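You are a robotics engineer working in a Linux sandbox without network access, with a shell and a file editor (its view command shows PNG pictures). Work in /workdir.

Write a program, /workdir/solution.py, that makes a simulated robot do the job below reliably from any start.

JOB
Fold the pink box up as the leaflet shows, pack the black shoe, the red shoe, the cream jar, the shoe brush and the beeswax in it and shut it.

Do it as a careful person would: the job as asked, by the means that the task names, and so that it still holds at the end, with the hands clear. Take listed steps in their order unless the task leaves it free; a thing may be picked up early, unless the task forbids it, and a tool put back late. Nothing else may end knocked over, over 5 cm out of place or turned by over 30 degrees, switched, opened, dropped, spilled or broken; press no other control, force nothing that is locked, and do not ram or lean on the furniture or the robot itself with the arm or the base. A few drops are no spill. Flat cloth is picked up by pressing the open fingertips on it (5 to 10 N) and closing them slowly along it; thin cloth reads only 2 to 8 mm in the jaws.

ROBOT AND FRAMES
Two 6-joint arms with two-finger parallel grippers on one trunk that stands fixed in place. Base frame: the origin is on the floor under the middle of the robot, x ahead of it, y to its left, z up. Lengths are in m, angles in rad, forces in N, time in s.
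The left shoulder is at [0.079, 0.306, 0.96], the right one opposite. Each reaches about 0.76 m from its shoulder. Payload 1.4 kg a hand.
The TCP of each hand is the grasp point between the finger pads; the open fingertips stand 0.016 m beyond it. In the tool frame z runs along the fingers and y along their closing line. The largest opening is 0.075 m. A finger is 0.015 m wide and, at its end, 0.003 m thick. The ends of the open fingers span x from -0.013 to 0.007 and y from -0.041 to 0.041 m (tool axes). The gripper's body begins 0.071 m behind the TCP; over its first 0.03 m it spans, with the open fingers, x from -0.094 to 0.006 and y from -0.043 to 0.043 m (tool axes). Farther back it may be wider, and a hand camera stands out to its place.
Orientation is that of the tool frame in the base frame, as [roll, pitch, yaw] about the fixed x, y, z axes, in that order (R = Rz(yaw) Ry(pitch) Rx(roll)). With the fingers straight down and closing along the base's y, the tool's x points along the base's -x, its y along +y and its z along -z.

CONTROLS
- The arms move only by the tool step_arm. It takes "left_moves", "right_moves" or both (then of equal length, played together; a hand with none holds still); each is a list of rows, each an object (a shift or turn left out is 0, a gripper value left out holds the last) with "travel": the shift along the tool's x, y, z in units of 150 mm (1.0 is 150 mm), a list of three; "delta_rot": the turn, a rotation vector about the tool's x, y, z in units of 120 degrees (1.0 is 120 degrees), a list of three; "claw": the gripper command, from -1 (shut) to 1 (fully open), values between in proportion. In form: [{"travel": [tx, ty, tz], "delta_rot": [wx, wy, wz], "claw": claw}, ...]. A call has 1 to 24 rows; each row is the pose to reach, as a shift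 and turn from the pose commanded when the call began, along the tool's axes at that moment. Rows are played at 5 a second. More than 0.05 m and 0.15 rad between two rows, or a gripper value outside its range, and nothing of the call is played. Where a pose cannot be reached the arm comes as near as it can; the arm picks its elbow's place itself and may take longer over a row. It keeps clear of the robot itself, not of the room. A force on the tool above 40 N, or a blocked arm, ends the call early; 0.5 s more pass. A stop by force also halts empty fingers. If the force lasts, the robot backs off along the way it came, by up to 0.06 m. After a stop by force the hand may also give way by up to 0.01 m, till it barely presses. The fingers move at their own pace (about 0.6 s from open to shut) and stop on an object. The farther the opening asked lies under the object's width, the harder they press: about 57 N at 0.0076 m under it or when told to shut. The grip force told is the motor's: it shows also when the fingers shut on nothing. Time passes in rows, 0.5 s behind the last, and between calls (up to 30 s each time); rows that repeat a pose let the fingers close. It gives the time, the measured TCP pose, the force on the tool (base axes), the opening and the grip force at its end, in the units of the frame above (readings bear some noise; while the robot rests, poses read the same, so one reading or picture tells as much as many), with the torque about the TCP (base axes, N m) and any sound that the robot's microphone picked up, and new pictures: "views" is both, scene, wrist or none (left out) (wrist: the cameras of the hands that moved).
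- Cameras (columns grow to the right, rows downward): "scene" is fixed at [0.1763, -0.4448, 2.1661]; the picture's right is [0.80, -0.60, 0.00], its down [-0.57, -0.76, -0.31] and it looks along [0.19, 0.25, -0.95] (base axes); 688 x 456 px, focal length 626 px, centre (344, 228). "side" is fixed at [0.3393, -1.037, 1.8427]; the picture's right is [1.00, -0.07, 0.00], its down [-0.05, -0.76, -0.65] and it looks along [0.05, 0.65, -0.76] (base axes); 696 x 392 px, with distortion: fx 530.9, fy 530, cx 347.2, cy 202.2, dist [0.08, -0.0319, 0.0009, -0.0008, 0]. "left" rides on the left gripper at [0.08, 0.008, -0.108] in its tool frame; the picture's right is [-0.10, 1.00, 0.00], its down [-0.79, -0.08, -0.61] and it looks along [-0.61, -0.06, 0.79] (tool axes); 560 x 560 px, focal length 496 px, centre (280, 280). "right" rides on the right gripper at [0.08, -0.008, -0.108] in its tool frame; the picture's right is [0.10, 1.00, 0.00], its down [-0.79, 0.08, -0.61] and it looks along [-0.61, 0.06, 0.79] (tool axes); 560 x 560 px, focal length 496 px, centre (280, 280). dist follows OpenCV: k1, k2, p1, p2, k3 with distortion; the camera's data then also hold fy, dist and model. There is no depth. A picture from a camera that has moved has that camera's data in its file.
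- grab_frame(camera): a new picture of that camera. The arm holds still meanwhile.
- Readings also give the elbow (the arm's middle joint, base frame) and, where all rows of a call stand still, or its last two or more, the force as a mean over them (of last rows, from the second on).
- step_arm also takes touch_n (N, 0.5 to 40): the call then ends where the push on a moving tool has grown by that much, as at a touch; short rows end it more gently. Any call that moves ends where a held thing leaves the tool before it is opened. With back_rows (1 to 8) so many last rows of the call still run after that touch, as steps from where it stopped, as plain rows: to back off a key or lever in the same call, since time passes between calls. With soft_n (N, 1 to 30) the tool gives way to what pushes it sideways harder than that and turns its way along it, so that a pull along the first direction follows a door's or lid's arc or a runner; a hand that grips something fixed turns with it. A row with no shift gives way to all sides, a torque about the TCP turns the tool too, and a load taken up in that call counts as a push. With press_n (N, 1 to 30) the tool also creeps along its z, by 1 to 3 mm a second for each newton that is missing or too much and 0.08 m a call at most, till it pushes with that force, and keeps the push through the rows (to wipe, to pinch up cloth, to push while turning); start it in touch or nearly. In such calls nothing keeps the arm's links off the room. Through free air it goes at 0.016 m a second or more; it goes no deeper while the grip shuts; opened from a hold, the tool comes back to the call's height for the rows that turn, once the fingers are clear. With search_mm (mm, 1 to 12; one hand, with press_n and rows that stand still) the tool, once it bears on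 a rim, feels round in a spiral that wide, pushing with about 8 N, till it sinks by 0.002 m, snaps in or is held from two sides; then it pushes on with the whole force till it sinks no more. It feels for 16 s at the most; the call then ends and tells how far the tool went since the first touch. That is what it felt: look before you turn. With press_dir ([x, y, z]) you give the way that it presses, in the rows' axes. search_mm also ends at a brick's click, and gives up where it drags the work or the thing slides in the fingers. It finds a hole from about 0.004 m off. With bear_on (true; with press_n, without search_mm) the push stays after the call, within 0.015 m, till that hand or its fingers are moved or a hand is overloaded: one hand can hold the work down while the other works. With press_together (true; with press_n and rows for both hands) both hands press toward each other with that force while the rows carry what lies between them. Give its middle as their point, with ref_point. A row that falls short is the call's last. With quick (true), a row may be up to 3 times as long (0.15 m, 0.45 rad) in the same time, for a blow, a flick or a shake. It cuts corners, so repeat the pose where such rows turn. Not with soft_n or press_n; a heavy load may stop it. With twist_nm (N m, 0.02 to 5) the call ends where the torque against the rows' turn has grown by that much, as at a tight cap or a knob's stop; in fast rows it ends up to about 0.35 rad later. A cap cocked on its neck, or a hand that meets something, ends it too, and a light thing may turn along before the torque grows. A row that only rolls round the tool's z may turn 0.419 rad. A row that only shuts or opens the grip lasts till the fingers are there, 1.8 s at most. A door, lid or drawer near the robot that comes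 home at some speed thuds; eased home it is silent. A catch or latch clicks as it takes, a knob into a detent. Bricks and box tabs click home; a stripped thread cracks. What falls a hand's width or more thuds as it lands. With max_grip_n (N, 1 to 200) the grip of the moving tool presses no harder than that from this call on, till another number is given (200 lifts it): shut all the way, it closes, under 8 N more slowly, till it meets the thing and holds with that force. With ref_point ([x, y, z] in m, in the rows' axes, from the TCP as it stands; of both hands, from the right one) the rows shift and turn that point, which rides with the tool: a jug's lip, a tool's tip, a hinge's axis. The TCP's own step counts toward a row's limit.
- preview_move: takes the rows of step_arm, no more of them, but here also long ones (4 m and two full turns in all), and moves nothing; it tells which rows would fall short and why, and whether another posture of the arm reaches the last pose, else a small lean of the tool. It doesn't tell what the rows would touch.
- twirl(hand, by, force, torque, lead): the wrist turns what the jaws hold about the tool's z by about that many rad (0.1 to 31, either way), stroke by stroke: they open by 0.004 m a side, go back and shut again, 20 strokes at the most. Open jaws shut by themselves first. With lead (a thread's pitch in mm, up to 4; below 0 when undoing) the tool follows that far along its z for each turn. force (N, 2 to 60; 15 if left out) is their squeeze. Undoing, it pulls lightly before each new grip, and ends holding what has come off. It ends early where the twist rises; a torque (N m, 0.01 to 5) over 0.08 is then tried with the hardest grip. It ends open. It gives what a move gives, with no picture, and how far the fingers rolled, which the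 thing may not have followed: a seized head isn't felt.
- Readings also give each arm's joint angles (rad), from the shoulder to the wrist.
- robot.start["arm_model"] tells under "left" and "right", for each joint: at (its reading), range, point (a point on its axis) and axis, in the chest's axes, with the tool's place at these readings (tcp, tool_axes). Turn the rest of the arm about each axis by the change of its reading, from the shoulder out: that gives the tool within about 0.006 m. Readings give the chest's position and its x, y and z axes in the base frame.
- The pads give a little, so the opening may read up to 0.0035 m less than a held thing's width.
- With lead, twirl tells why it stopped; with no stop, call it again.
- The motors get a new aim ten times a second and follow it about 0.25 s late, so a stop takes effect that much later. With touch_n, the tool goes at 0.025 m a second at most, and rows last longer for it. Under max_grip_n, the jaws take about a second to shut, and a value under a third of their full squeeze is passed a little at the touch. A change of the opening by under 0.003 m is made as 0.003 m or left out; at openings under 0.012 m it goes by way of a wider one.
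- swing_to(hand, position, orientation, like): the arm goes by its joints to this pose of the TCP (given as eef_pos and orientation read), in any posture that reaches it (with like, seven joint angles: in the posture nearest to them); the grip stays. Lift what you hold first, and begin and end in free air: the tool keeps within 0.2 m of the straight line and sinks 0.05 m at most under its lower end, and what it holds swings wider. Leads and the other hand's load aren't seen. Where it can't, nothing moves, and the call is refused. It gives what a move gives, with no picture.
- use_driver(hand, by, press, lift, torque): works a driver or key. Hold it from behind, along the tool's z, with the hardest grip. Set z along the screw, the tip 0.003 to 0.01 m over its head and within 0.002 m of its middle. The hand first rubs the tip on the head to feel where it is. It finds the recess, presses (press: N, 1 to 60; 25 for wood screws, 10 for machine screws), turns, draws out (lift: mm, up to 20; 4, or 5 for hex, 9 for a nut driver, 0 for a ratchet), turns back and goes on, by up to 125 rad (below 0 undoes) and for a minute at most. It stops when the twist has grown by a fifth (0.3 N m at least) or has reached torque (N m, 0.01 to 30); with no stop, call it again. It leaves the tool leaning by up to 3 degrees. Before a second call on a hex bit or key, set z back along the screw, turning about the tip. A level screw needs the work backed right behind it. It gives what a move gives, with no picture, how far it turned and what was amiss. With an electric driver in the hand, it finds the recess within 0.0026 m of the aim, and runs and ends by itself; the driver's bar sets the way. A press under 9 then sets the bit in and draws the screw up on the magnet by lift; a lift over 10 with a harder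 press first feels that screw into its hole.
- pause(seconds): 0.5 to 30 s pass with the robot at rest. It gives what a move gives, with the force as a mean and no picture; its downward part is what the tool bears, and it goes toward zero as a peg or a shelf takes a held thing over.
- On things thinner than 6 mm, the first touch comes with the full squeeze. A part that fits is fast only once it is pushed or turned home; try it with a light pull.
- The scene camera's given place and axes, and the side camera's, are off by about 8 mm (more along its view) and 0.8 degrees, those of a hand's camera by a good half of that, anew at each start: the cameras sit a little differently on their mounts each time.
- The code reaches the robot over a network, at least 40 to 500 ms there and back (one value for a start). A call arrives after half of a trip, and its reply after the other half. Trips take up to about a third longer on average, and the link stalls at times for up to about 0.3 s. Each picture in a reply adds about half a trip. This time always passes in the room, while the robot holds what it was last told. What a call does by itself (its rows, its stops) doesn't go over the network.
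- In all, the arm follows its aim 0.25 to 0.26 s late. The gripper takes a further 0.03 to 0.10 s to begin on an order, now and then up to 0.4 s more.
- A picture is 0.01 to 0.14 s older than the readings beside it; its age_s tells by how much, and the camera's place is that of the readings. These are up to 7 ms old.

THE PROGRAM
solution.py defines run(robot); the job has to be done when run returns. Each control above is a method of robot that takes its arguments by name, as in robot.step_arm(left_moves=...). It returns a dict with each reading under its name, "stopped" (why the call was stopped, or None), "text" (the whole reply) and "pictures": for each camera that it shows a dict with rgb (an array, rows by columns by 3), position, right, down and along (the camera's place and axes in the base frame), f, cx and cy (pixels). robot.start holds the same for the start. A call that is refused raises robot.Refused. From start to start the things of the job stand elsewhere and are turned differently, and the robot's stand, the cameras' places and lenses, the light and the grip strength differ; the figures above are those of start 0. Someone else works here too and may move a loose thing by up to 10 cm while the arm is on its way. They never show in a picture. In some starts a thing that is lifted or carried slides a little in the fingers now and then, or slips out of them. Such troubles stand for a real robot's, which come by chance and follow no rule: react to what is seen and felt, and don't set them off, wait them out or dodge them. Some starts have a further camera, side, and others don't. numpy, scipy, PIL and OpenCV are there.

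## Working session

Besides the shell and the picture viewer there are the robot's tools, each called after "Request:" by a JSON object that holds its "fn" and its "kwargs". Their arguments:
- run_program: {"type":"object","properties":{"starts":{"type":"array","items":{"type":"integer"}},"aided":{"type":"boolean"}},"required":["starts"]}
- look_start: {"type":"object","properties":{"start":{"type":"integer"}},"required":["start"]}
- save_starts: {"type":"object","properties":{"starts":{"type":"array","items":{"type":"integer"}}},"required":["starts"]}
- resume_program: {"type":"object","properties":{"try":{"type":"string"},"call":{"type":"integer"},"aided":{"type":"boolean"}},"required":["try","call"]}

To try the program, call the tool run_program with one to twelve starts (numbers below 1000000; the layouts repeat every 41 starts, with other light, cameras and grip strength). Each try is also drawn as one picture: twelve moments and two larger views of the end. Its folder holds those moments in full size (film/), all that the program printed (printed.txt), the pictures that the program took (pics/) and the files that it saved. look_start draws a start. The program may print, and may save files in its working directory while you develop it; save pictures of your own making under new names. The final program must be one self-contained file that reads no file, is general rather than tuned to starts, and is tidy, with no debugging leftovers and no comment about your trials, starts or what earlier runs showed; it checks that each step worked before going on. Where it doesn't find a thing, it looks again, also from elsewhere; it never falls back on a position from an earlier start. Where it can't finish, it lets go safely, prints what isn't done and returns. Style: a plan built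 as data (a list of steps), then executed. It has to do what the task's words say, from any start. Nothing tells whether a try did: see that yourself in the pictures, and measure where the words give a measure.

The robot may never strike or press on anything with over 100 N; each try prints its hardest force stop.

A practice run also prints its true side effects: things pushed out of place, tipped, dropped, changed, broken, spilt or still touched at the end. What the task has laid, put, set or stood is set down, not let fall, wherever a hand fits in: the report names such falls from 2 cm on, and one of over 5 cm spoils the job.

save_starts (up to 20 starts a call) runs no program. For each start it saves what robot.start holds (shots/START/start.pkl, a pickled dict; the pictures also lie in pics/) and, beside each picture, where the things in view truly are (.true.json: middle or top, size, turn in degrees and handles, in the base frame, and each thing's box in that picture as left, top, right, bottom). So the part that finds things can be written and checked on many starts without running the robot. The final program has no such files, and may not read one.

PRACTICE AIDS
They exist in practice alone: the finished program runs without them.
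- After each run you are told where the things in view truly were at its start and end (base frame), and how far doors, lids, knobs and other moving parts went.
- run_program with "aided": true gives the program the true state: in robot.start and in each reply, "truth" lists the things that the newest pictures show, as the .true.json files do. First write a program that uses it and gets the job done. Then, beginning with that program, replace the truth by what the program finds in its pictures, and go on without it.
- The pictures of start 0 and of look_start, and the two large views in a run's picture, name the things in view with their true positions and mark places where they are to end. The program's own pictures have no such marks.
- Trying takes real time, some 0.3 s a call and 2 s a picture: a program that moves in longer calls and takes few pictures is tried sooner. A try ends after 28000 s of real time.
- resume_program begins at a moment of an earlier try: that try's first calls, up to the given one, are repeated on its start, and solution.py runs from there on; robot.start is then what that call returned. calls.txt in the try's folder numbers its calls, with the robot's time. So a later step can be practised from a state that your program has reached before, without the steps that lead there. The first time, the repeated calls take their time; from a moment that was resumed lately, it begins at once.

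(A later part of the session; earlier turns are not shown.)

```bash
cd /workdir; cat v/alldry_out.txt | cut -c1-100 | awk '{print $1,$2,$3,$4,$5,$6,$7,$8}' | grep -v "The box is folded" ; wc -l v/alldry_out.txt; grep -n "STAGE 8" runs/114_start329/log.txt; awk '/STAGE 8/{f=1} f' runs/114_start329/log.txt | grep -v "^    see\|CHECKPOINT" | cut -c1-250 | head -120
```

```text
0 ok | calls 493 cpu 29 legs
1 ok | calls 454 cpu 40 legs
2 ok | calls 451 cpu 84 legs
3 ok | calls 515 cpu 106 legs
4 ok | calls 471 cpu 74 legs
5 ok | calls 496 cpu 59 legs
6 ok | calls 484 cpu 54 legs
7 ok | calls 458 cpu 53 legs
8 ok | calls 478 cpu 39 legs
9 ok | calls 514 cpu 37 legs
10 ok | calls 486 cpu 37 legs
11 ok | calls 503 cpu 41 legs
12 ok | calls 467 cpu 35 legs
13 ok | calls 511 cpu 45 legs
14 ok | calls 471 cpu 30 legs
15 ok | calls 476 cpu 38 legs
16 ok | calls 463 cpu 46 legs
17 ok | calls 475 cpu 38 legs
18 ok | calls 482 cpu 43 legs
19 ok | calls 452 cpu 59 legs
20 ok | calls 456 cpu 45 legs
21 ok | calls 486 cpu 40 legs
22 ok | calls 450 cpu 55 legs
23 ok | calls 505 cpu 51 legs
24 ok | calls 490 cpu 36 legs
25 ok | calls 451 cpu 36 legs
26 ok | calls 452 cpu 35 legs
27 ok | calls 474 cpu 33 legs
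28 ok | calls 479 cpu 32 legs
29 ok | calls 460 cpu 34 legs
30 ok | calls 476 cpu 40 legs
31 ok | calls 478 cpu 26 legs
32 ok | calls 460 cpu 34 legs
33 ok | calls 457 cpu 38 legs
34 ok | calls 458 cpu 40 legs
35 ok | calls 453 cpu 37 legs
36 ok | calls 501 cpu 36 legs
37 ok | calls 467 cpu 43 legs
38 ok | calls 478 cpu 59 legs
39 ok | calls 475 cpu 41 legs
40 ok | calls 481 cpu 41 legs
41 v/alldry_out.txt
300:== STAGE 8 pack the things
== STAGE 8 pack the things
== DO cream jar score 16 at [450.6 102.7  29.4] Grasp r{}(0, 0, 0) c0 Grasp r{}(0, 0, 0) c4
  look cream jar 0.73 [  1.  -3. -14.] 75
  look cream jar 0.80 [-1.  0.  4.] 66
  621 astride miss [-0.6  0.6  0.6] P [-0.2 -0.  -0.5] g74.5/0 WL87 WR87 FLAP68
  622 gripped miss [-2.6  1.  -0.9] P [0.2 0.3 1.7] g42.8/17 WL87 WR87 FLAP68
  look cream jar 0.61 [ -2.    3.  -41.1] 60
  630 down miss [0.6 0.2 2.2] P [ 0.3 -0.1 -0.7] g42.8/17 SL89 FL90 FR90 BL89 FW89 WT83 IW96 BW29 WL87
  look cream jar 0.75 [  0.   -1.  -17.4] 69
  survey [450.8 101.9  29.3] SL93 SR83 FL82 FR86 BL93 BR94 FW90 WT80 IW100 BW27 WL94 WR91 FLAP68 | 452 103 z741 yaw29 t0 WL87 WR87 FLAP68 missing ['black shoe', 'shoe brush', 'beeswax'] red[ 1 -2] sho[-3 -2] bee[-1 -6] bla[-6  3] cre[ 0 -2]
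== station [380.  -30.   22.5] 2.02
== leg [450.8 101.9  29.3] [380.  -30.   22.5] 9 of 9 right
  check ['right'] True [2.6 0.2]
  646 hold miss [-0.2  0.6  1.7] P [-0.   0.1 -0.6] g8.7/51 SL89 FL90 FR90 BL89 FW90 WT82 IW99 BW30 WL87
  survey [384.8 -31.1  22.4] SL93 SR83 FL83 FR86 BL93 BR93 FW90 WT80 IW100 BW28 WL94 WR92 FLAP68 | 381 -29 z741 yaw23 t0 FLAP68 missing ['black shoe', 'shoe brush', 'beeswax'] red[ 1 -2] sho[-3 -2] bee[-1 -6] bla[-6  3] cre[ 5 -3]
== aside red shoe -1 left [ 207.  202. -169.] [274. 246.  30.]
== DO black shoe score 18 at [384.8 -31.1  22.4] Grasp r{}(0, 0, 0) c0 Grasp r{}(0, 0, 0) c4
  look black shoe 0.32 [  12.    1. -202.] 79
Setback: the black shoe is not where it was
  survey [384.7 -30.9  22.4] SL93 SR83 FL83 FR86 BL93 BR93 FW90 WT80 IW100 BW28 WL94 WR93 FLAP68 | 381 -29 z741 yaw23 t0 FLAP68 missing ['black shoe', 'shoe brush', 'beeswax'] red[ 1 -2] sho[-3 -2] bee[-1 -6] bla[6 4] cre[ 5 -3]
== aside red shoe -1 left [ 207.  202. -169.] [274. 246.  30.]
== DO black shoe score 17 at [384.7 -30.9  22.4] Grasp r{}(0, 0, 0) c0 Grasp r{}(0, 0, 0) c4
  look black shoe 0.19 [   3.    4. -188.] 78
Setback: the black shoe is not where it was
  survey [384.6 -30.6  22.5] SL93 SR83 FL83 FR86 BL93 BR93 FW90 WT80 IW100 BW28 WL94 WR93 FLAP68 | 381 -29 z741 yaw23 t0 FLAP68 missing ['black shoe', 'shoe brush', 'beeswax'] red[ 1 -2] sho[-3 -2] bee[-1 -6] cre[ 5 -2]
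== aside red shoe -1 left [ 207.  202. -169.] [274. 246.  30.]
== station [390.  -90.   22.5] 1.87
== leg [384.6 -30.6  22.5] [390.  -90.   22.5] 4 of 4 right
  check ['right'] True [5.6 0.1]
  716 hold miss [-0.1  0.  -0.2] P [ 0.1 -0.2  0.1] g8.7/51 SL89 FL90 FR90 BL89 FW89 WT86 IW95 BW30 WL87
  survey [391.9 -93.4  22.2] SL93 SR84 FL83 FR86 BL93 BR93 FW90 WT80 IW100 BW28 WL94 WR94 FLAP68 | 390 -91 z741 yaw22 t0  missing ['black shoe', 'shoe brush', 'beeswax'] red[ 1 -2] sho[-3 -2] bee[-1 -6] cre[ 3 -3]
== DO beeswax score 15 at [391.9 -93.4  22.2] Grasp r{}(0, 0, 0) c0 Grasp r{}(0, 0, 0) c4
  look beeswax 0.89 [ -1.   5. -13.] 70
  look beeswax 0.76 [ 1.  2. -4.] 67
  769 astride miss [ 0.3 -0.1  0.2] P [-0.1 -0.  -0. ] g59.8/0 FL90 FR90 FW89 WT85 IW94
  770 gripped miss [-1.7  1.  -2.7] P [-0.1  0.3  1.1] g29.5/19 FL90 FR90 FW89 WT85 IW94
  look beeswax 0.74 [-2.   1.  -2.3] 60
  778 down miss [ 0.2 -0.1  0.1] P [ 0.1 -0.2  0. ] g29.5/19 SL89 SR90 FL90 FR90 BL89 FW89 WT85 IW94 BW30
  look beeswax 0.22 [-1.   1.  -1.2] 70
  survey [392.  -93.2  22.3] SL93 SR84 FL83 FR86 BL93 BR93 FW90 WT80 IW100 BW28 WL94 WR94 FLAP69 | 390 -91 z741 yaw22 t0  missing ['black shoe', 'beeswax'] red[ 1 -2] sho[-3 -2] cre[ 4 -3] bee[-2 -1]
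== DO red shoe score 14 at [392.  -93.2  22.3] Grasp l{}(0, 15, 0) c2 Grasp l{}(0, 15, 0) c5
  look red shoe 0.42 [-2.  0.  2.] 74
  look red shoe 0.45 [ 1. -1.  0.] 74
  831 astride miss [-0.5 -0.3 -0.2] P [0.2 0.  0.4] g75.0/0 BL89 BR89 BW30 WL87 WR87 FLAP68
  832 gripped miss [-2.1  0.  -0.7] P [0.7 0.3 1.4] g40.7/19 BL89 BR89 BW30 WL87 WR87 FLAP68
  look red shoe 0.30 [  1.    3.  -10.3] 69
  841 down miss [-0.2 -2.5  2.2] P [ 0.4  0.1 -0.8] g40.4/17 SR90 FR90 BL89 BR89 FW89 WT85 IW94 BW30
  look red shoe 0.70 [ 0.  -6.   9.7] 77
  survey [391.7 -93.1  22.3] SL93 SR84 FL83 FR86 BL93 BR93 FW90 WT80 IW100 BW28 WL94 WR94 FLAP69 | 390 -91 z741 yaw22 t0  missing ['black shoe', 'shoe brush'] sho[-3 -2] cre[ 3 -3] bee[-2 -1] red[1 0]
== station [391.7 -93.1  22.3] 0.45
== DO shoe brush score 12 at [391.7 -93.1  22.3] Grasp r{}(0, -15, 0) c2 Grasp r{}(0, -15, 0) c5
  look shoe brush 0.89 [ 0. -2. -2.] 66
  look shoe brush 0.90 [0. 5. 0.] 56
  900 astride miss [-0.2 -0.4  0.8] P [ 0.1  0.4 -0.3] g56.5/0 FL90 FW89 WT85 IW94
  901 gripped miss [-0.5 -0.1 -2.2] P [-0.2  0.6  0.9] g25.5/19 FL90 FW89 WT85 IW94
  look shoe brush 0.74 [  4.   -5.  -13.6] 46
  907 down miss [-0.6  0.5  0.8] P [ 0.1  0.3 -0.8] g25.5/19 SL89 FL90 BL89 FW89 WT85 IW94 BW30 WL87
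  look shoe brush 0.92 [ 1.  -1.   0.7] 61
  survey [392.1 -93.3  22.2] SL93 SR84 FL83 FR86 BL93 BR93 FW90 WT80 IW100 BW28 WL94 WR95 FLAP69 | 390 -91 z741 yaw22 t0  missing ['black shoe'] cre[ 4 -3] bee[-2 -1] red[1 0] sho[-1 -3]
Setback: there is no place for the box at which the arms can go on
  survey [391.9 -93.2  22.3] SL93 SR84 FL83 FR86 BL93 BR93 FW90 WT80 IW100 BW28 WL94 WR95 FLAP69 | 390 -91 z741 yaw22 t0  missing ['black shoe'] cre[ 3 -3] bee[-2 -1] red[1 0] sho[-2 -3]
Setback: there is no place for the box at which the arms can go on
  survey [392.  -93.   22.2] SL93 SR84 FL83 FR86 BL93 BR93 FW90 WT80 IW100 BW28 WL94 WR95 FLAP69 | 390 -91 z741 yaw22 t0  missing ['black shoe'] cre[ 4 -3] bee[-2 -1] red[1 0] sho[-2 -2]
Setback: there is no place for the box at which the arms can go on
  survey [391.8 -93.1  22.3] SL92 SR84 FL83 FR86 BL93 BR93 FW90 WT80 IW100 BW28 WL94 WR95 FLAP69 | 390 -91 z741 yaw22 t0  missing ['black shoe'] cre[ 3 -3] bee[-2 -1] red[1 0] sho[-2 -3]
Setback: there is no place for the box at which the arms can go on
  survey [391.7 -92.9  22.3] SL92 SR84 FL83 FR86 BL93 BR93 FW90 WT80 IW100 BW28 WL94 WR95 FLAP69 | 390 -91 z741 yaw22 t0  missing ['black shoe'] cre[ 3 -2] bee[-2 -1] red[1 1] sho[-2 -2]
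Setback: there is no place for the box at which the arms can go on
  survey [391.5 -92.6  22.3] SL92 SR84 FL83 FR86 BL93 BR93 FW90 WT80 IW100 BW29 WL94 WR95 FLAP69 | 390 -91 z741 yaw22 t0  missing ['black shoe'] cre[ 3 -2] bee[-2  0] red[1 1] sho[-2 -2]
Setback: there is no place for the box at which the arms can go on
  survey [391.6 -92.8  22.3] SL92 SR84 FL83 FR86 BL93 BR93 FW90 WT80 IW100 BW29 WL94 WR95 FLAP69 | 390 -91 z741 yaw22 t0  missing ['black shoe'] cre[ 3 -2] bee[-2 -1] red[1 1] sho[-2 -2]
Setback: there is no place for the box at which the arms can go on
  survey [391.7 -92.7  22.3] SL92 SR84 FL83 FR86 BL93 BR93 FW90 WT80 IW100 BW29 WL94 WR95 FLAP69 | 390 -91 z741 yaw22 t0  missing ['black shoe'] cre[ 3 -2] bee[-2 -1] red[1 1] sho[-2 -2]
Setback: there is no place for the box at which the arms can go on
  survey [391.7 -92.6  22.3] SL92 SR84 FL83 FR86 BL93 BR93 FW90 WT80 IW100 BW29 WL94 WR95 FLAP69 | 390 -91 z741 yaw22 t0  missing ['black shoe'] cre[ 3 -2] bee[-2  0] red[1 1] sho[-2 -2]
Setback: there is no place for the box at which the arms can go on
  survey [391.6 -92.4  22.3] SL92 SR84 FL82 FR86 BL93 BR93 FW90 WT80 IW100 BW29 WL94 WR95 FLAP70 | 390 -91 z741 yaw22 t0  missing ['black shoe'] cre[ 3 -2] bee[-2  0] red[1 1] sho[-2 -2]
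Setback: there is no place for the box at which the arms can go on
  survey [391.7 -92.6  22.3] SL92 SR84 FL82 FR86 BL93 BR93 FW90 WT80 IW100 BW29 WL94 WR95 FLAP70 | 390 -91 z741 yaw22 t0  missing ['black shoe'] cre[ 3 -2] bee[-2  0] red[1 1] sho[-2 -2]
Setback: there is no place for the box at which the arms can go on
  survey [391.7 -92.4  22.3] SL92 SR84 FL82 FR86 BL93 BR93 FW90 WT80 IW100 BW29 WL94 WR95 FLAP70 | 390 -91 z741 yaw22 t0  missing ['black shoe'] cre[ 3 -2] bee[-2  0] red[1 1] sho[-2 -2]
Not done: pack the things; shut the lid
```

```bash
cd /workdir && grep "survey" runs/114_start346/log.txt | cut -c1-330 | sed -E 's/ S[LR][0-9]+.* \| / | /' | head -8; awk '/STAGE 8/{f=1} f' runs/114_start346/log.txt | grep -v "^    see\|CHECKPOINT" | sed -E 's/\] S[LR][0-9]+.* \| /] | /' | cut -c1-250 | head -110
```

```text
  survey [372.4 -66.   -2.1]  | 369 -78 z741 yaw-2 t0  missing [] bla[1 9] red[ 0 11] cre[5 9] sho[ 4 12] bee[ 5 10]
  survey [377.  -69.   -2.1]  | 369 -78 z741 yaw-2 t0  missing [] bla[5 6] red[4 8] cre[9 6] sho[9 8] bee[9 8]
  survey [376.8 -69.   -2.1]  | 369 -78 z741 yaw-2 t0  missing [] bla[5 6] red[4 8] cre[9 6] sho[9 8] bee[9 8]
  survey [371.9 -73.6  -2.5]  | 369 -78 z741 yaw-2 t0  missing [] bla[3 1] red[2 4] cre[2 3] sho[2 3] bee[3 2]
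  survey [372.  -73.6  -2.5]  | 369 -78 z741 yaw-2 t0  missing [] bla[3 1] red[2 4] cre[2 3] sho[2 3] bee[3 2]
  survey [341.  -81.4  42. ]  | 340 -86 z742 yaw42 t0  missing [] bla[2 1] red[2 4] cre[2 3] sho[2 3] bee[3 2]
  survey [362.  -93.7  97.2]  | 361 -95 z742 yaw97 t0  missing [] bla[2 1] red[2 4] cre[2 2] sho[2 3] bee[3 2]
  survey [360.5 -89.9 103.7]  | 359 -91 z742 yaw104 t0  missing [] bla[2 1] red[2 4] cre[2 2] sho[2 3] bee[3 1]
== STAGE 8 pack the things
== DO red shoe score 20 at [433.7 -59.6 156.9] Grasp l{}(0, -15, 0) c2 Grasp l{}(0, -15, 0) c5
  look red shoe 0.73 [ 0. -1.  0.] 75
  look red shoe 0.64 [1. 0. 0.] 53
  579 astride miss [ 0.2  0.1 -0.3] P [-0.1  0.2  0.4] g74.9/0 SR89 FR90 FW89 FLAP67
  580 gripped miss [-1.3 -0.  -1.8] P [-0.5 -0.   2.7] g39.1/16 SR89 FR90 FW89 FLAP67
  look red shoe 0.37 [   1.     0.  -177.7] 43
  591 down miss [-0.9 -0.1  0.2] P [ 0.2  0.3 -0.1] g39.1/16 SR89 FR90 BR87 FW89 WT82 IW97 BW29 WR87
  look red shoe 0.66 [  -1.    -1.  -182.9] 58
  survey [433.4 -59.3 156.9] | 431 -63 z741 yaw157 t0 WR87 FLAP67 missing [] cre[3 3] sho[-114 -466] bee[3 3] bla[3 2] red[2 4]
== DO beeswax score 15 at [433.4 -59.3 156.9] Grasp r{}(90, -15, 0) c2 Grasp r{}(90, -15, 0) c6
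  look beeswax 0.89 [-3. -2. -4.] 64
  look beeswax 0.88 [-1.  0.  0.] 53
  607 astride miss [-0.2 -1.   0.3] P [-0.1  0.2 -0. ] g74.7/0 BL89 WL87 FLAP67
  608 gripped miss [-1.6 -1.5 -1.9] P [-0.2  0.3  1.1] g49.7/16 BL89 WL87 FLAP67
  look beeswax 0.93 [  1.   -1.  177.2] 42
  615 down miss [-0.5 -0.   0.8] P [ 0.1  0.2 -0.4] g49.7/16 SL89 SR89 FL90 FR90 BL89 FW89 WT82 IW97 BW29
  look beeswax 0.90 [  4.    0.  179.1] 58
  survey [435.3 -57.1 157.1] | 432 -60 z741 yaw157 t0 WR87 FLAP67 missing [] cre[3 3] sho[-114 -466] bla[3 2] red[3 4] bee[4 6]
== DO black shoe score 14 at [435.3 -57.1 157.1] Grasp l{}(0, -15, 0) c2 Grasp l{}(0, -15, 0) c5
  look black shoe 0.65 [ 1.  5. -2.] 66
  look black shoe 0.55 [ 1.  0. -2.] 53
  632 astride miss [ 0.1 -0.4  0.9] P [-0.  -0.  -0.4] g75.0/0 FR90 FW89 FLAP67
  633 gripped miss [-1.3 -1.  -1.4] P [-0.2  0.2  0.9] g39.1/17 FR90 FW89 FLAP67
  look black shoe 0.39 [  -2.    -3.  -176.2] 43
  639 down miss [0.4 0.5 0.9] P [ 0.2 -0.2 -0.5] g39.1/16 SL89 SR89 FL90 FR90 BR87 FW89 WT82 IW97 BW30
  look black shoe 0.58 [   4.     4.  -181.1] 58
  survey [436.7 -54.9 156.5] | 433 -57 z741 yaw156 t0 FLAP67 missing [] cre[3 3] sho[-114 -467] red[3 4] bee[5 5] bla[5 6]
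== aside shoe brush 11 right [ 407. -790.    4.] [ 525. -423.  150.]
== DO shoe brush score 12 at [436.7 -54.9 156.5] Grasp r{}(0, -45, 0) c8 Grasp r{}(0, -45, 0) c8
  look shoe brush 0.37 [-4.  3.  9.] 52
Setback: the shoe brush is not where it was
  survey [437.  -54.3 156.4] | 433 -57 z741 yaw156 t0 FLAP67 missing [] cre[3 3] sho[-114 -467] red[3 4] bee[5 6] bla[6 6]
== aside shoe brush 11 right [ 407. -790.    4.] [ 525. -423.  150.]
== DO shoe brush score 12 at [437.  -54.3 156.4] Grasp r{}(0, -45, 0) c8 Grasp r{}(0, -45, 0) c8
  look shoe brush 0.37 [-4.  3.  9.] 52
Setback: the shoe brush is not where it was
  survey [436.8 -54.2 156.4] | 433 -57 z741 yaw156 t0 FLAP67 missing [] cre[3 3] sho[-114 -467] red[3 4] bee[5 6] bla[5 7]
== aside shoe brush 11 right [ 407. -790.    4.] [ 525. -423.  150.]
== station [400.  -55.  157.5] 0.31
== leg [436.8 -54.2 156.4] [400.  -55.  157.5] 3 of 3 right
  check ['right'] True [2.8 0.3]
  670 hold miss [-0.5 -0.2 -0.4] P [ 0.  -0.   0.1] g8.7/54 SL89 FL90 FR90 BL89 FW90 WT82 IW98 BW30
  survey [404.3 -52.4 157.6] | 400 -56 z741 yaw158 t0 WL87 WR87 FLAP67 missing [] cre[2 3] sho[-114 -467] red[4 5] bee[6 7] bla[6 8]
== aside shoe brush 11 right [ 407. -790.    4.] [ 525. -423.  150.]
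== DO shoe brush score 12 at [404.3 -52.4 157.6] Grasp r{}(0, -45, 0) c8 Grasp r{}(0, -45, 0) c8
  look shoe brush 0.37 [-3.  4.  9.] 52
Setback: the shoe brush is not where it was
  survey [404.6 -52.2 157.6] | 400 -56 z741 yaw158 t0 WL87 WR87 FLAP67 missing [] cre[3 3] sho[2 3] red[4 5] bee[7 7] bla[6 8]
== station [410. -45. 135.] 0.66
== leg [404.6 -52.2 157.6] [410. -45. 135.] 6 of 6 left
  check ['left'] True [2.9 0.2]
  694 hold miss [ 1.2 -0.2  1.6] P [ 0.2 -0.  -0.4] g8.6/54 SL89 SR89 FL90 FR90 BL89 FW90 WT81 IW99 BW30
  survey [415.4 -44.8 135.2] | 410 -46 z741 yaw135 t0 WL87 FLAP67 missing [] cre[2 2] sho[2 3] red[5 3] bee[8 3] bla[8 5]
== DO shoe brush score 15 at [415.4 -44.8 135.2] Grasp r{}(0, 0, 0) c0 Grasp r{}(0, 0, 0) c4
  look shoe brush 0.87 [-1.  0.  0.] 63
  look shoe brush 0.87 [0. 0. 0.] 64
  713 astride miss [-0.3  0.1  1. ] P [-0.4 -0.1 -0.1] g55.9/0 SL89 FL90 BL89 BW31 WL87
  714 gripped miss [-1.6 -0.5 -2.5] P [-0.  -0.2  0.8] g25.6/15 SL89 FL90 BL89 BW31 WL87
  look shoe brush 0.81 [ 0.   3.  -4.6] 57
  721 down miss [ 0.4 -1.7  0.6] P [-0.2  0.  -0. ] g25.6/16 SL89 FL90 BL89 FW89 WT81 IW98 BW31 WL87
  look shoe brush 0.89 [-1.  -2.   3.8] 67
  survey [415.4 -44.8 135.2] | 410 -46 z741 yaw135 t0 WL87 FLAP67 missing [] cre[2 2] red[5 3] bee[8 3] bla[8 5] sho[2 3]
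== aside cream jar 8 right [ 201. -371.    0.] [ 450. -398.    0.]
== DO cream jar score 12 at [415.4 -44.8 135.2] Grasp r{}(0, 0, 0) c0 Grasp r{}(0, 0, 0) c4
  look cream jar 0.71 [ 0.  0. 12.] 76
  look cream jar 0.00 None 64
Setback: the cream jar is not where it was
  survey [415.2 -44.7 135.1] | 410 -46 z741 yaw135 t0 WL87 FLAP67 missing [] cre[2 2] red[5 3] bee[8 3] bla[8 5] sho[2 3]
== aside cream jar 8 right [ 201. -371.    0.] [ 450. -398.    0.]
== DO cream jar score 12 at [415.2 -44.7 135.1] Grasp r{}(0, 0, 0) c0 Grasp r{}(0, 0, 0) c4
  look cream jar 0.72 [ 0.  0. 12.] 76
  look cream jar 0.00 None 64
Setback: the cream jar is not where it was
  survey [415.  -44.8 135.1] | 410 -46 z741 yaw135 t0 WL87 FLAP67 missing [] cre[2 2] red[5 3] bee[8 3] bla[8 5] sho[2 3]
== aside cream jar 8 right [ 201. -371.    0.] [ 450. -398.    0.]
== station [420. -80. 135.] 0.32
== leg [415.  -44.8 135.1] [420. -80. 135.] 3 of 3 right
  check ['right'] True [5.9 0. ]
  768 hold miss [-0.1 -0.6  0.6] P [-0.1 -0.  -0.1] g8.7/54 SL89 SR89 FL90 FR90 BL87 FW90 WT81 IW100 BW31
  survey [425. -79. 135.] | 421 -81 z741 yaw135 t0 WL87 FLAP67 missing [] cre[2 2] red[5 4] bee[7 4] bla[7 4] sho[2 4]
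== aside cream jar 8 right [ 201. -371.    0.] [ 450. -398.    0.]
== DO cream jar score 12 at [425. -79. 135.] Grasp r{}(0, 0, 0) c0 Grasp r{}(0, 0, 0) c4
  look cream jar 0.70 [ -1.   0. -12.] 76
  look cream jar 0.00 None 64
Setback: the cream jar is not where it was
  survey [425.2 -78.9 135. ] | 421 -81 z741 yaw135 t0 WL87 FLAP67 missing [] cre[2 2] red[5 4] bee[7 4] bla[7 5] sho[2 4]
== aside cream jar 8 right [ 201. -371.    0.] [ 450. -398.    0.]
== DO cream jar score 12 at [425.2 -78.9 135. ] Grasp r{}(0, 0, 0) c0 Grasp r{}(0, 0, 0) c4
  look cream jar 0.69 [ 0. -1. 12.] 76
  look cream jar 0.00 None 64
Setback: the cream jar is not where it was
  survey [424.8 -79.2 135. ] | 421 -81 z741 yaw135 t0 WL87 FLAP67 missing [] cre[2 2] red[5 4] bee[6 4] bla[7 4] sho[1 4]
== aside cream jar 8 right [ 201. -371.    0.] [ 450. -398.    0.]
== station [ 420. -120.  135.] 0.31
== leg [424.8 -79.2 135. ] [ 420. -120.  135.] 4 of 4 right
  check ['right'] True [2.1 0.3]
  810 hold miss [ 0.5 -1.2 -0. ] P [-0.2 -0.1  0.2] g8.7/54 SL89 SR89 FL90 FR90 BL87 FW90 WT81 IW100 BW31
  survey [ 422.4 -117.3  135.3] | 419 -119 z741 yaw135 t0 WL87 FLAP67 missing [] cre[2 2] red[4 3] bee[6 3] bla[7 4] sho[1 4]
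== aside cream jar 8 right [ 201. -371.    2.] [ 450. -398.    0.]
== DO cream jar score 12 at [ 422.4 -117.3  135.3] Grasp r{}(0, 0, 0) c0 Grasp r{}(0, 0, 0) c4
  look cream jar 0.71 [ -1.   0. -14.] 76
  look cream jar 0.00 None 64
Setback: the cream jar is not where it was
  survey [ 422.3 -116.8  135.3] | 419 -119 z741 yaw135 t0 WL87 FLAP67 missing [] cre[2 2] red[4 4] bee[6 3] bla[7 5] sho[1 4]
== aside cream jar 8 right [ 201. -371.    2.] [ 450. -398.    0.]
== DO cream jar score 12 at [ 422.3 -116.8  135.3] Grasp r{}(0, 0, 0) c0 Grasp r{}(0, 0, 0) c4
  look cream jar 0.70 [ -1.   0. -14.] 76
  look cream jar 0.00 None 64
Setback: the cream jar is not where it was
```

```bash
cd /workdir && cat lk.py; sed -n 1,110p src/d_see.py; ls runs/114_start329/view_06[4-9]* runs/114_start346/view_07[2-5]*; grep -n "black" runs/114_start329/log.txt | cut -c1-100 | grep -v survey | head -20; grep survey runs/114_start329/log.txt | sed -E 's/.*missing/missing/' | uniq -c | head -50
```

```text
from vdev import *
def thing_overlay(v,W,name,poses,k=1):
    im=overlay(v,W,k); tc=inverse(W.camera(v))
    for pose,col in zip(poses,[(255,255,0),(0,200,255),(255,0,255)]):
        if pose is None: continue
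        pts=v.pixels(apply(tc@pose,LOOKS[name][1])); cv2.polylines(im,[cv2.convexHull(np.round(pts*k).astype(np.int32))],True,col,1,cv2.LINE_AA)
    return im
if __name__=='__main__':
    I=[]
    for a in sys.argv[2:]:
        r,s,c=map(int,a.split(':')); v,W,d=V(r,s,c); name=sys.argv[1]
        exp=d['things'].get(name); sc,seen=see_thing(v,W,name,[exp[:2,3]],26); print(a,d['camera'],'%.2f'%sc,place_of(exp),None if seen is None else place_of(seen))
        I.append(thing_overlay(v,W,name,[exp,seen])[::-1,::-1])
    mont(I,min(len(I),3),size=(460,460))
# ---------------------------------------------------------------- seeing

# One finger's outline as its hand camera sees it (tool axes, y counted from the pad).
FINGER = np.array([(-34.28, 0, -24), (-6.22, 0, 15.04), (6.55, 0, 15.04), (6.55, 2.73, 15.04),
                   (6.55, 7.46, -11.94), (6.55, 15.39, -31)])
FINGER_SAMPLES = ((0.05, 0.93, 14), (0.2, 0.8, 4), (0.35, 0.65, 3), (0.12, 0.85, 8), (0.12, 0.9, 10))


class View:
    """One picture, with what the robot read when it was taken."""

    def __init__(self, camera, picture, arm=None):
        self.camera, self.focal = camera, picture["f"]
        self.centre = np.array([picture["cx"], picture["cy"]], float)
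        axes = Rotation.from_matrix(np.c_[picture["right"], picture["down"], picture["along"]]).as_matrix()
        self.mount = pose_of(axes, np.array(picture["position"]) * 1000)
        if arm:
            self.mount = inverse(arm.read_pose()) @ self.mount
            self.joints, self.gap = arm.bent_joints(), arm.gap()
        self.rgb = cv2.GaussianBlur(picture["rgb"].astype(np.float32), (0, 0), 0.8)
        red, green, blue = np.moveaxis(self.rgb, 2, 0)
        self.bright = self.rgb.max(2)
        self.redness, self.blueness = (red - green) / (red + green + 10), (blue - green) / (blue + green + 10)
        lit = np.percentile(self.bright[:len(red) * 2 // 3], 70)
        self.clear = cv2.erode((self.bright > 0.45 * lit).astype(np.uint8), np.ones((5, 5))) > 0
        card = self.clear & (self.redness > 0.1) & (self.redness < 0.24) & (self.blueness > -0.05)
        self.card_redness = np.median(self.redness[card]) if card.sum() > 300 else 0.16
        self.pink = np.clip((self.redness - self.card_redness) / 0.16 + 1, -0.2, 1.2)
        self.clear &= (self.redness < self.card_redness + 0.14) & ((self.pink < 0.4) | (self.blueness > -0.08))

    def pixels(self, points):
        """Where points, given in the camera's frame, fall in the picture."""
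        return points[..., :2] / np.maximum(points[..., 2:], 5) * self.focal + self.centre

    def hull(self, points):
        return cv2.convexHull(np.round(np.clip(self.pixels(points), -9000, 9000)).astype(np.int32))

    def card_votes(self):
        return cv2.GaussianBlur(np.where(self.clear, np.clip(2 * self.pink - 1, -1, 1), 0).astype(np.float32), (0, 0), 1.5)

    def tints(self):
        """Each pixel's redness, yellowness and brightness against the table's."""
        plain = self.clear & (abs(self.redness) < 0.06) & (abs(self.blueness + 0.03) < 0.06)
        plain &= self.bright >= np.percentile(self.bright[plain], 40) if plain.any() else True
        rgb = self.rgb / (np.median(self.rgb[plain], 0) if plain.sum() > 500 else np.median(self.bright))
        red, green, blue = np.moveaxis(rgb, 2, 0)
        return np.dstack([(red - green) / (red + green + 0.05), (green - blue) / (green + blue + 0.05), rgb.max(2)])

    def unhidden(self):
        """For each pixel, 0 where the camera's own hand hides the table, and else 1."""
        hidden = np.zeros(self.bright.shape, np.uint8)
        if self.camera in HANDS:
            finger = np.r_[FINGER, [(-94, 0, -40), (-94, 24, -40), (6.6, 24, -40), (6.6, 24, -70)]] + (0, self.gap / 2, 0)
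            for part in (finger, finger * (1, -1, 1), grid((-120, 8), (-70, 70), (-56, -70))):
                cv2.fillConvexPoly(hidden, self.hull(apply(inverse(self.mount), part)), 1)
        return 1 - ((cv2.dilate(hidden, np.ones((61, 61))) > 0) & (self.tints[..., 2] < 0.55)).astype(np.float32)

    @functools.lru_cache(8)
    def votes(self, colour):
        """For each pixel that shows the table, 1 where it has a colour and -1 where it has not."""
        low, high = np.array(colour, np.float32).T
        return np.clip(np.minimum(self.tints - low, high - self.tints) / np.float32([0.02, 0.03, 0.1]), -1, 1).min(2) * self.unhidden


def sample(image, pixels, outside=0.0, order=1):
    return map_coordinates(image, [pixels[..., 1], pixels[..., 0]], order=order, cval=outside, output=np.float32)


def find_edges(image, usable, pixels, normals, reach, least):
    """Along each normal, the offset of the image's steepest fall, and whether there is one."""
    offsets = np.arange(-reach - 2, reach + 2.1, 0.5)
    spots = pixels[:, None] + normals[:, None] * offsets[:, None]
    values, good = sample(image, spots), sample(usable.astype(np.uint8), spots, order=0)
    fall = (values[:, :-6] - values[:, 6:]) * good[:, :-6] * good[:, 6:] * good[:, 3:-3]
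    offsets = offsets[3:-3]
    best = np.clip((fall * (1 - 0.3 * abs(offsets) / reach)).argmax(1), 1, len(offsets) - 2)
    before, peak, after = (fall[np.arange(len(best)), best + i] for i in (-1, 0, 1))
    found = (peak > least) & (before > 0) & (after > 0) & (peak >= 0.95 * np.maximum(before, after))
    return offsets[best] + np.clip(0.25 * (before - after) / np.minimum(before - 2 * peak + after, -1e-6), -0.5, 0.5), found


class World:
    """A Kalman filter over the box's place and creases, the arms' joint offsets and the cameras' mounts."""

    BOX = np.arange(3)
    ANGLE = {name: 3 + i for i, name in enumerate(HINGES)}
    OFFSETS = {"left": np.arange(17, 23), "right": np.arange(23, 29)}
    MOUNT = {"left": np.arange(29, 35), "right": np.arange(35, 41), "scene": np.arange(41, 47)}
    STAND = {"left": np.arange(47, 52), "right": np.arange(52, 57)}
    JITTER = np.arange(57, 63)
    JITTER_SPREAD = [0.7, 0.7, 0.7, 0.12, 0.12, 0.12]

    def __init__(self):
        joints, mount = [1.0, 1.0, 1.0, 3.0, 3.0, 3.0], [4.5, 4.5, 5.0, 0.35, 0.35, 0.35]
        spread = ([50, 50, 20] + [0.05] * len(HINGES) + joints * 2 + mount * 2 + [8, 8, 14, 0.8, 0.8, 0.8]
                  + [8, 5, 4, 0.5, 0.7] * 2 + self.JITTER_SPREAD)
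        self.state, self.covariance = np.zeros(len(spread)), np.diag(np.square(spread))
        self.state[0] = 400.0

    def offsets(self, hand):
        return np.radians(self.state[self.OFFSETS[hand]])

    def stand(self, hand, state=None):
        """The small pose by which an arm as a whole stands off its nominal place."""
        return FOOT[hand] @ nudge(np.r_[(self.state if state is None else state)[self.STAND[hand]], 0]) @ inverse(FOOT[hand])

    def box(self, state=None):
runs/114_start329/view_0640.pkl
runs/114_start329/view_0653.pkl
runs/114_start329/view_0656.pkl
runs/114_start329/view_0662.pkl
runs/114_start329/view_0665.pkl
runs/114_start329/view_0670.pkl
runs/114_start329/view_0673.pkl
runs/114_start329/view_0678.pkl
runs/114_start329/view_0681.pkl
runs/114_start329/view_0684.pkl
runs/114_start329/view_0687.pkl
runs/114_start329/view_0691.pkl
runs/114_start329/view_0694.pkl
runs/114_start329/view_0699.pkl
runs/114_start346/view_0720.pkl
runs/114_start346/view_0725.pkl
runs/114_start346/view_0729.pkl
runs/114_start346/view_0732.pkl
runs/114_start346/view_0737.pkl
runs/114_start346/view_0744.pkl
runs/114_start346/view_0747.pkl
runs/114_start346/view_0753.pkl
129:== aside black shoe 14 right [403. 196.   0.] [ 349. -429.  150.]
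130:  look black shoe 0.59 [ 1. -5.  2.] 52
133:  look black shoe 0.39 [-1.  -1.   2.3] 18
135:  look black shoe 0.23 [   1.   -2. -180.] 43
323:== DO black shoe score 18 at [384.8 -31.1  22.4] Grasp r{}(0, 0, 0) c0 Grasp r{}(0, 0, 0) c4
324:  look black shoe 0.32 [  12.    1. -202.] 79
325:Setback: the black shoe is not where it was
331:== DO black shoe score 17 at [384.7 -30.9  22.4] Grasp r{}(0, 0, 0) c0 Grasp r{}(0, 0, 0) c4
332:  look black shoe 0.19 [   3.    4. -188.] 78
333:Setback: the black shoe is not where it was
      1 missing ['black shoe', 'shoe brush', 'beeswax'] red[ 5 -6] cre[17 -2] sho[17  0]
      2 missing ['black shoe', 'beeswax'] red[6 0] cre[14  4] sho[14  4]
      1 missing ['black shoe', 'shoe brush', 'beeswax'] red[ 0 -1] cre[-1  3] sho[14  4] bee[-1 -6] bla[-2  4]
      1 missing ['black shoe', 'beeswax'] red[ 0 -1] cre[-2  3] sho[-3 -2] bee[-1 -6] bla[-2  4]
      1 missing ['black shoe', 'beeswax'] red[ 0 -1] cre[-2  2] sho[-3 -2] bee[-1 -6] bla[-2  4]
      1 missing ['black shoe', 'shoe brush', 'beeswax'] red[ 0 -1] cre[-2  2] sho[-3 -2] bee[-1 -6] bla[-2  4]
      1 missing ['black shoe', 'beeswax'] red[ 0 -1] cre[-2  2] sho[-3 -2] bee[-1 -6] bla[-2  4]
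      1 missing ['black shoe', 'shoe brush', 'beeswax'] red[ 0 -1] cre[-3  2] sho[-3 -2] bee[-1 -6] bla[-2  4]
      1 missing ['black shoe', 'beeswax'] red[ 0 -1] cre[-2  2] sho[-3 -2] bee[-1 -6] bla[-2  4]
      1 missing ['black shoe', 'beeswax'] red[ 0 -1] cre[-2  3] sho[-3 -2] bee[-1 -6] bla[-2  4]
      1 missing ['black shoe', 'shoe brush', 'beeswax'] red[ 0 -1] cre[-2  3] sho[-3 -2] bee[-1 -6] bla[-2  4]
      1 missing ['black shoe', 'shoe brush', 'beeswax'] red[ 0 -1] cre[-2  2] sho[-3 -2] bee[-1 -6] bla[-6  3]
      1 missing ['black shoe', 'beeswax'] red[ 0 -1] cre[-2  3] sho[-3 -2] bee[-1 -6] bla[-6  3]
      2 missing ['black shoe', 'shoe brush', 'beeswax'] red[ 0 -1] cre[-2  2] sho[-3 -2] bee[-1 -6] bla[-6  3]
      4 missing ['black shoe', 'shoe brush', 'beeswax'] red[ 1 -2] cre[-2  2] sho[-3 -2] bee[-1 -6] bla[-6  3]
      1 missing ['black shoe', 'beeswax'] red[ 1 -2] cre[-2  2] sho[-3 -2] bee[-1 -6] bla[-6  3]
      2 missing ['black shoe', 'shoe brush', 'beeswax'] red[ 1 -2] cre[-2  2] sho[-3 -2] bee[-1 -6] bla[-6  3]
      2 missing ['black shoe', 'red shoe', 'shoe brush', 'beeswax'] red[ 1 -2] cre[-2  2] sho[-3 -2] bee[-1 -6] bla[-6  3]
      2 missing ['black shoe', 'shoe brush', 'beeswax'] red[ 1 -2] cre[-2  2] sho[-3 -2] bee[-1 -6] bla[-6  3]
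      1 missing ['black shoe', 'shoe brush', 'beeswax'] red[ 1 -2] sho[-3 -2] bee[-1 -6] bla[-6  3] cre[ 0 -2]
      1 missing ['black shoe', 'shoe brush', 'beeswax'] red[ 1 -2] sho[-3 -2] bee[-1 -6] bla[-6  3] cre[ 5 -3]
      1 missing ['black shoe', 'shoe brush', 'beeswax'] red[ 1 -2] sho[-3 -2] bee[-1 -6] bla[6 4] cre[ 5 -3]
      1 missing ['black shoe', 'shoe brush', 'beeswax'] red[ 1 -2] sho[-3 -2] bee[-1 -6] cre[ 5 -2]
      1 missing ['black shoe', 'shoe brush', 'beeswax'] red[ 1 -2] sho[-3 -2] bee[-1 -6] cre[ 3 -3]
      1 missing ['black shoe', 'beeswax'] red[ 1 -2] sho[-3 -2] cre[ 4 -3] bee[-2 -1]
      1 missing ['black shoe', 'shoe brush'] sho[-3 -2] cre[ 3 -3] bee[-2 -1] red[1 0]
      1 missing ['black shoe'] cre[ 4 -3] bee[-2 -1] red[1 0] sho[-1 -3]
      1 missing ['black shoe'] cre[ 3 -3] bee[-2 -1] red[1 0] sho[-2 -3]
      1 missing ['black shoe'] cre[ 4 -3] bee[-2 -1] red[1 0] sho[-2 -2]
      1 missing ['black shoe'] cre[ 3 -3] bee[-2 -1] red[1 0] sho[-2 -3]
      1 missing ['black shoe'] cre[ 3 -2] bee[-2 -1] red[1 1] sho[-2 -2]
      1 missing ['black shoe'] cre[ 3 -2] bee[-2  0] red[1 1] sho[-2 -2]
      2 missing ['black shoe'] cre[ 3 -2] bee[-2 -1] red[1 1] sho[-2 -2]
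      4 missing ['black shoe'] cre[ 3 -2] bee[-2  0] red[1 1] sho[-2 -2]
```

```bash
cd /workdir && cat > t_tmp2.py <<'EOF'
from vdev import *
I=[]
for r,s,c in [(114,329,653),(114,329,662),(114,329,665),(114,329,673),(114,346,744),(114,346,747)]:
    v,W,d=V(r,s,c); print(s,c,d['camera']); I.append(v.raw)
fs=sorted(glob.glob('runs/114_start329/view_*.pkl'))
mont(I,3,size=(520,460))
EOF
python3 t_tmp2.py
```

```text
329 653 scene
329 662 scene
329 665 right
329 673 scene
346 744 scene
346 747 right
```

View /workdir/v/a.png

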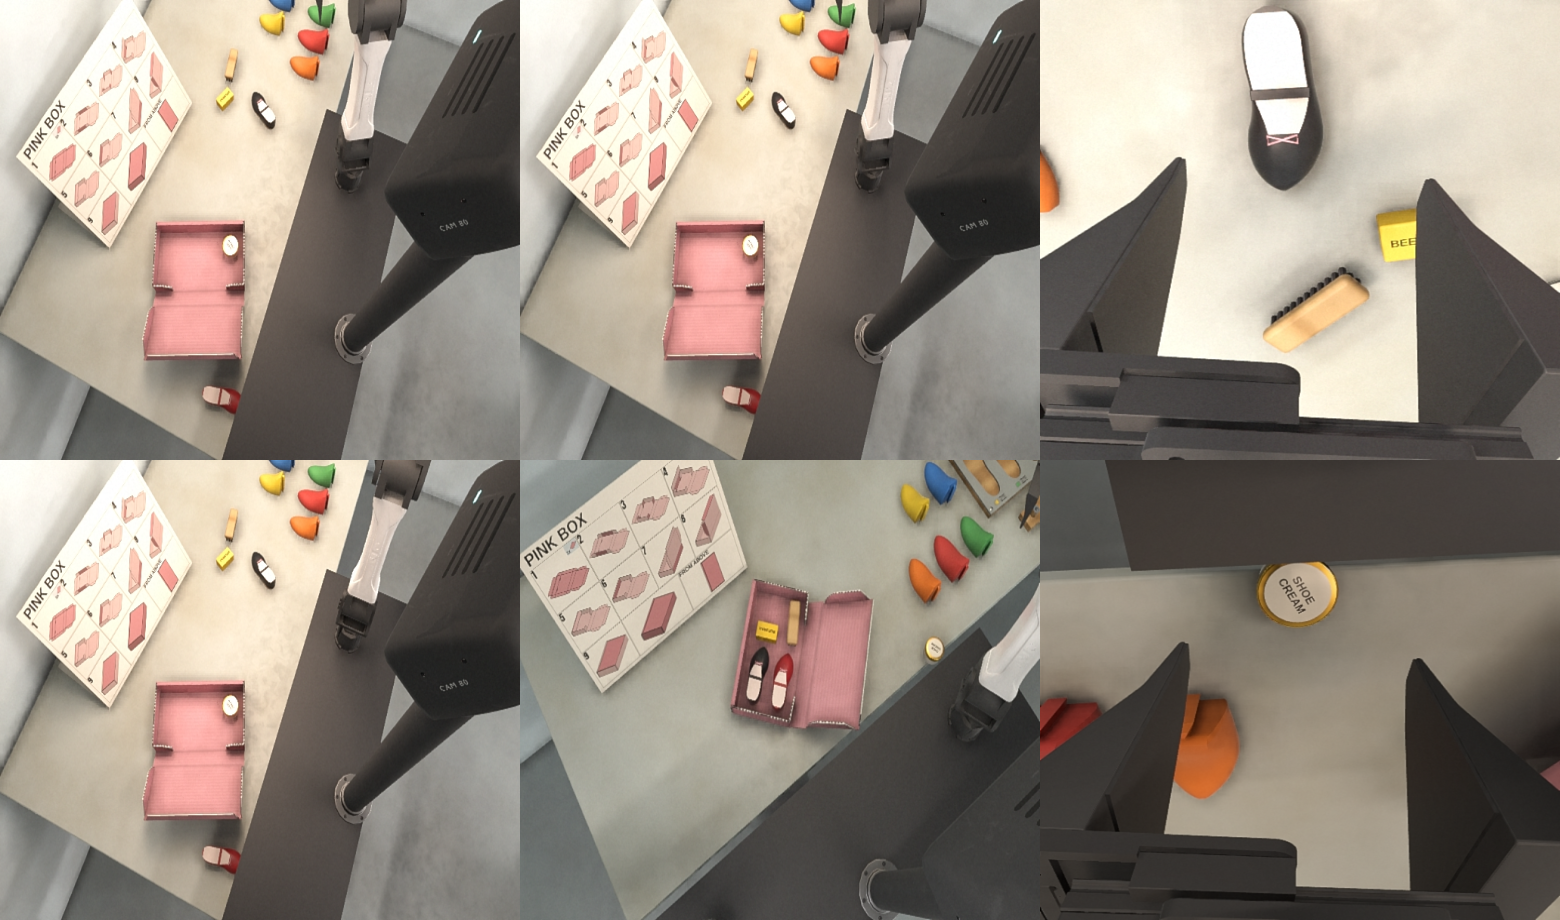

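```bash
cd /workdir && cat > t_tmp2.py <<'EOF'
from vdev import *
I=[]
for r,s,c,name in [(114,329,662,'black shoe'),(114,329,662,'beeswax'),(114,329,662,'shoe brush'),(114,329,665,'black shoe'),(114,346,747,'cream jar')]:
    v,W,d=V(r,s,c); t=d['truth'][name]; ce=np.array(t['centre'])*1000
    st=np.arange(-80,81,1.0); h=THINGS[name][2]-3
    rgb=from_above(v,W,v.rgb,ce[0]+st,ce[1]+st,h); ti=from_above(v,W,v.tints,ce[0]+st,ce[1]+st,h)
    col,_,(pc,_),_=LOOKS[name]
    a=from_above(v,W,v.votes(col),ce[0]+st,ce[1]+st,h); b=from_above(v,W,v.votes(pc or col),ce[0]+st,ce[1]+st,h)
    I+=[rgb,np.dstack([128+ti[...,0]*800,128+ti[...,1]*800,ti[...,2]*128]),128+127*a,128+127*b]
    print(s,c,name,'table rgb',np.median(rgb.reshape(-1,3),0),'tint',np.round(np.median(ti.reshape(-1,3),0),3).tolist(),'centre',rgb[80,80],np.round(ti[80,80].astype(float),3).tolist(), 'norm', np.median(v.rgb.max(2)/v.tints[...,2]))
mont(I,4,size=(240,240))
EOF
python3 t_tmp2.py; ls *.py | tr '\n' ' '; du -sh runs; ls runs | cut -c1-3 | uniq | tr '\n' ' '; for r in 100 105 109 110 111 112 113 114; do ls runs/${r}_*/view_*.pkl 2>/dev/null | wc -l; done
```

```text
329 662 black shoe table rgb [252.2 236.  208.2] tint [-0.0010000000474974513, 0.004000000189989805, 1.062000036239624] centre [254.9 254.8 253.5] [-0.034, -0.053, 1.276] norm 230.02878
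329 662 beeswax table rgb [245.  228.  199.2] tint [0.0010000000474974513, 0.008999999612569809, 1.0269999504089355] centre [222.3 195.8  82.9] [0.028, 0.345, 0.932] norm 230.02878
329 662 shoe brush table rgb [244.2 226.3 197.4] tint [0.0020000000949949026, 0.008999999612569809, 1.0240000486373901] centre [254.9 217.4 149.3] [0.043, 0.127, 1.068] norm 230.02878
329 665 black shoe table rgb [229.9 221.  204.8] tint [0.0, -0.004000000189989805, 0.9300000071525574] centre [254.4 254.5 254.2] [-0.017, -0.042, 1.149] norm 248.47345
346 747 cream jar table rgb [114.9 102.7  85.9] tint [0.0020000000949949026, -0.004000000189989805, 0.781000018119812] centre [180.2 164.6 144.6] [0.009, 0.002, 1.205] norm 147.47394
ck.py dev.py dry.py dryrun.py ed.py empty.py ff.py final.py fit1.py fit2.py gs.py hin.py lf.py lib0.py lib1.py lib2.py lk.py maps.py mont.py off1.py off2.py off3.py off4.py off5.py q1.py rl.py scan1.py scan2.py sd.py sl.py solution.py stats.py summ.py t0.py t1.py t2.py t3.py t5.py t6.py t7.py t_a.py t_drag.py t_drag2.py t_drag3.py t_edge.py t_fit.py t_hope.py t_rake.py t_re.py t_reach.py t_tmp.py t_tmp2.py t_top.py t_trav.py tab.py tk2.py top.py topple.py vdev.py wt.py x1.py x2.py x3.py x4.py x5.py y1.py y10.py y11.py y2.py y3.py y4.py y5.py y6.py y7.py y8.py y9.py z1.py z2.py 15G	runs
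002 005 006 007 008 009 010 011 012 013 014 015 016 017 018 019 020 021 022 023 024 025 026 027 028 029 030 031 032 033 034 035 036 037 038 039 040 041 042 043 044 045 046 047 048 049 050 051 052 053 054 055 056 057 058 059 060 061 062 063 064 065 066 067 068 069 070 071 072 073 074 075 076 077 078 079 080 081 082 083 084 085 086 087 088 089 090 091 092 093 094 095 096 097 098 099 100 101 102 103 104 105 106 107 108 109 110 111 112 113 114 30
4
1682
0
1652
1560
1702
1736
```

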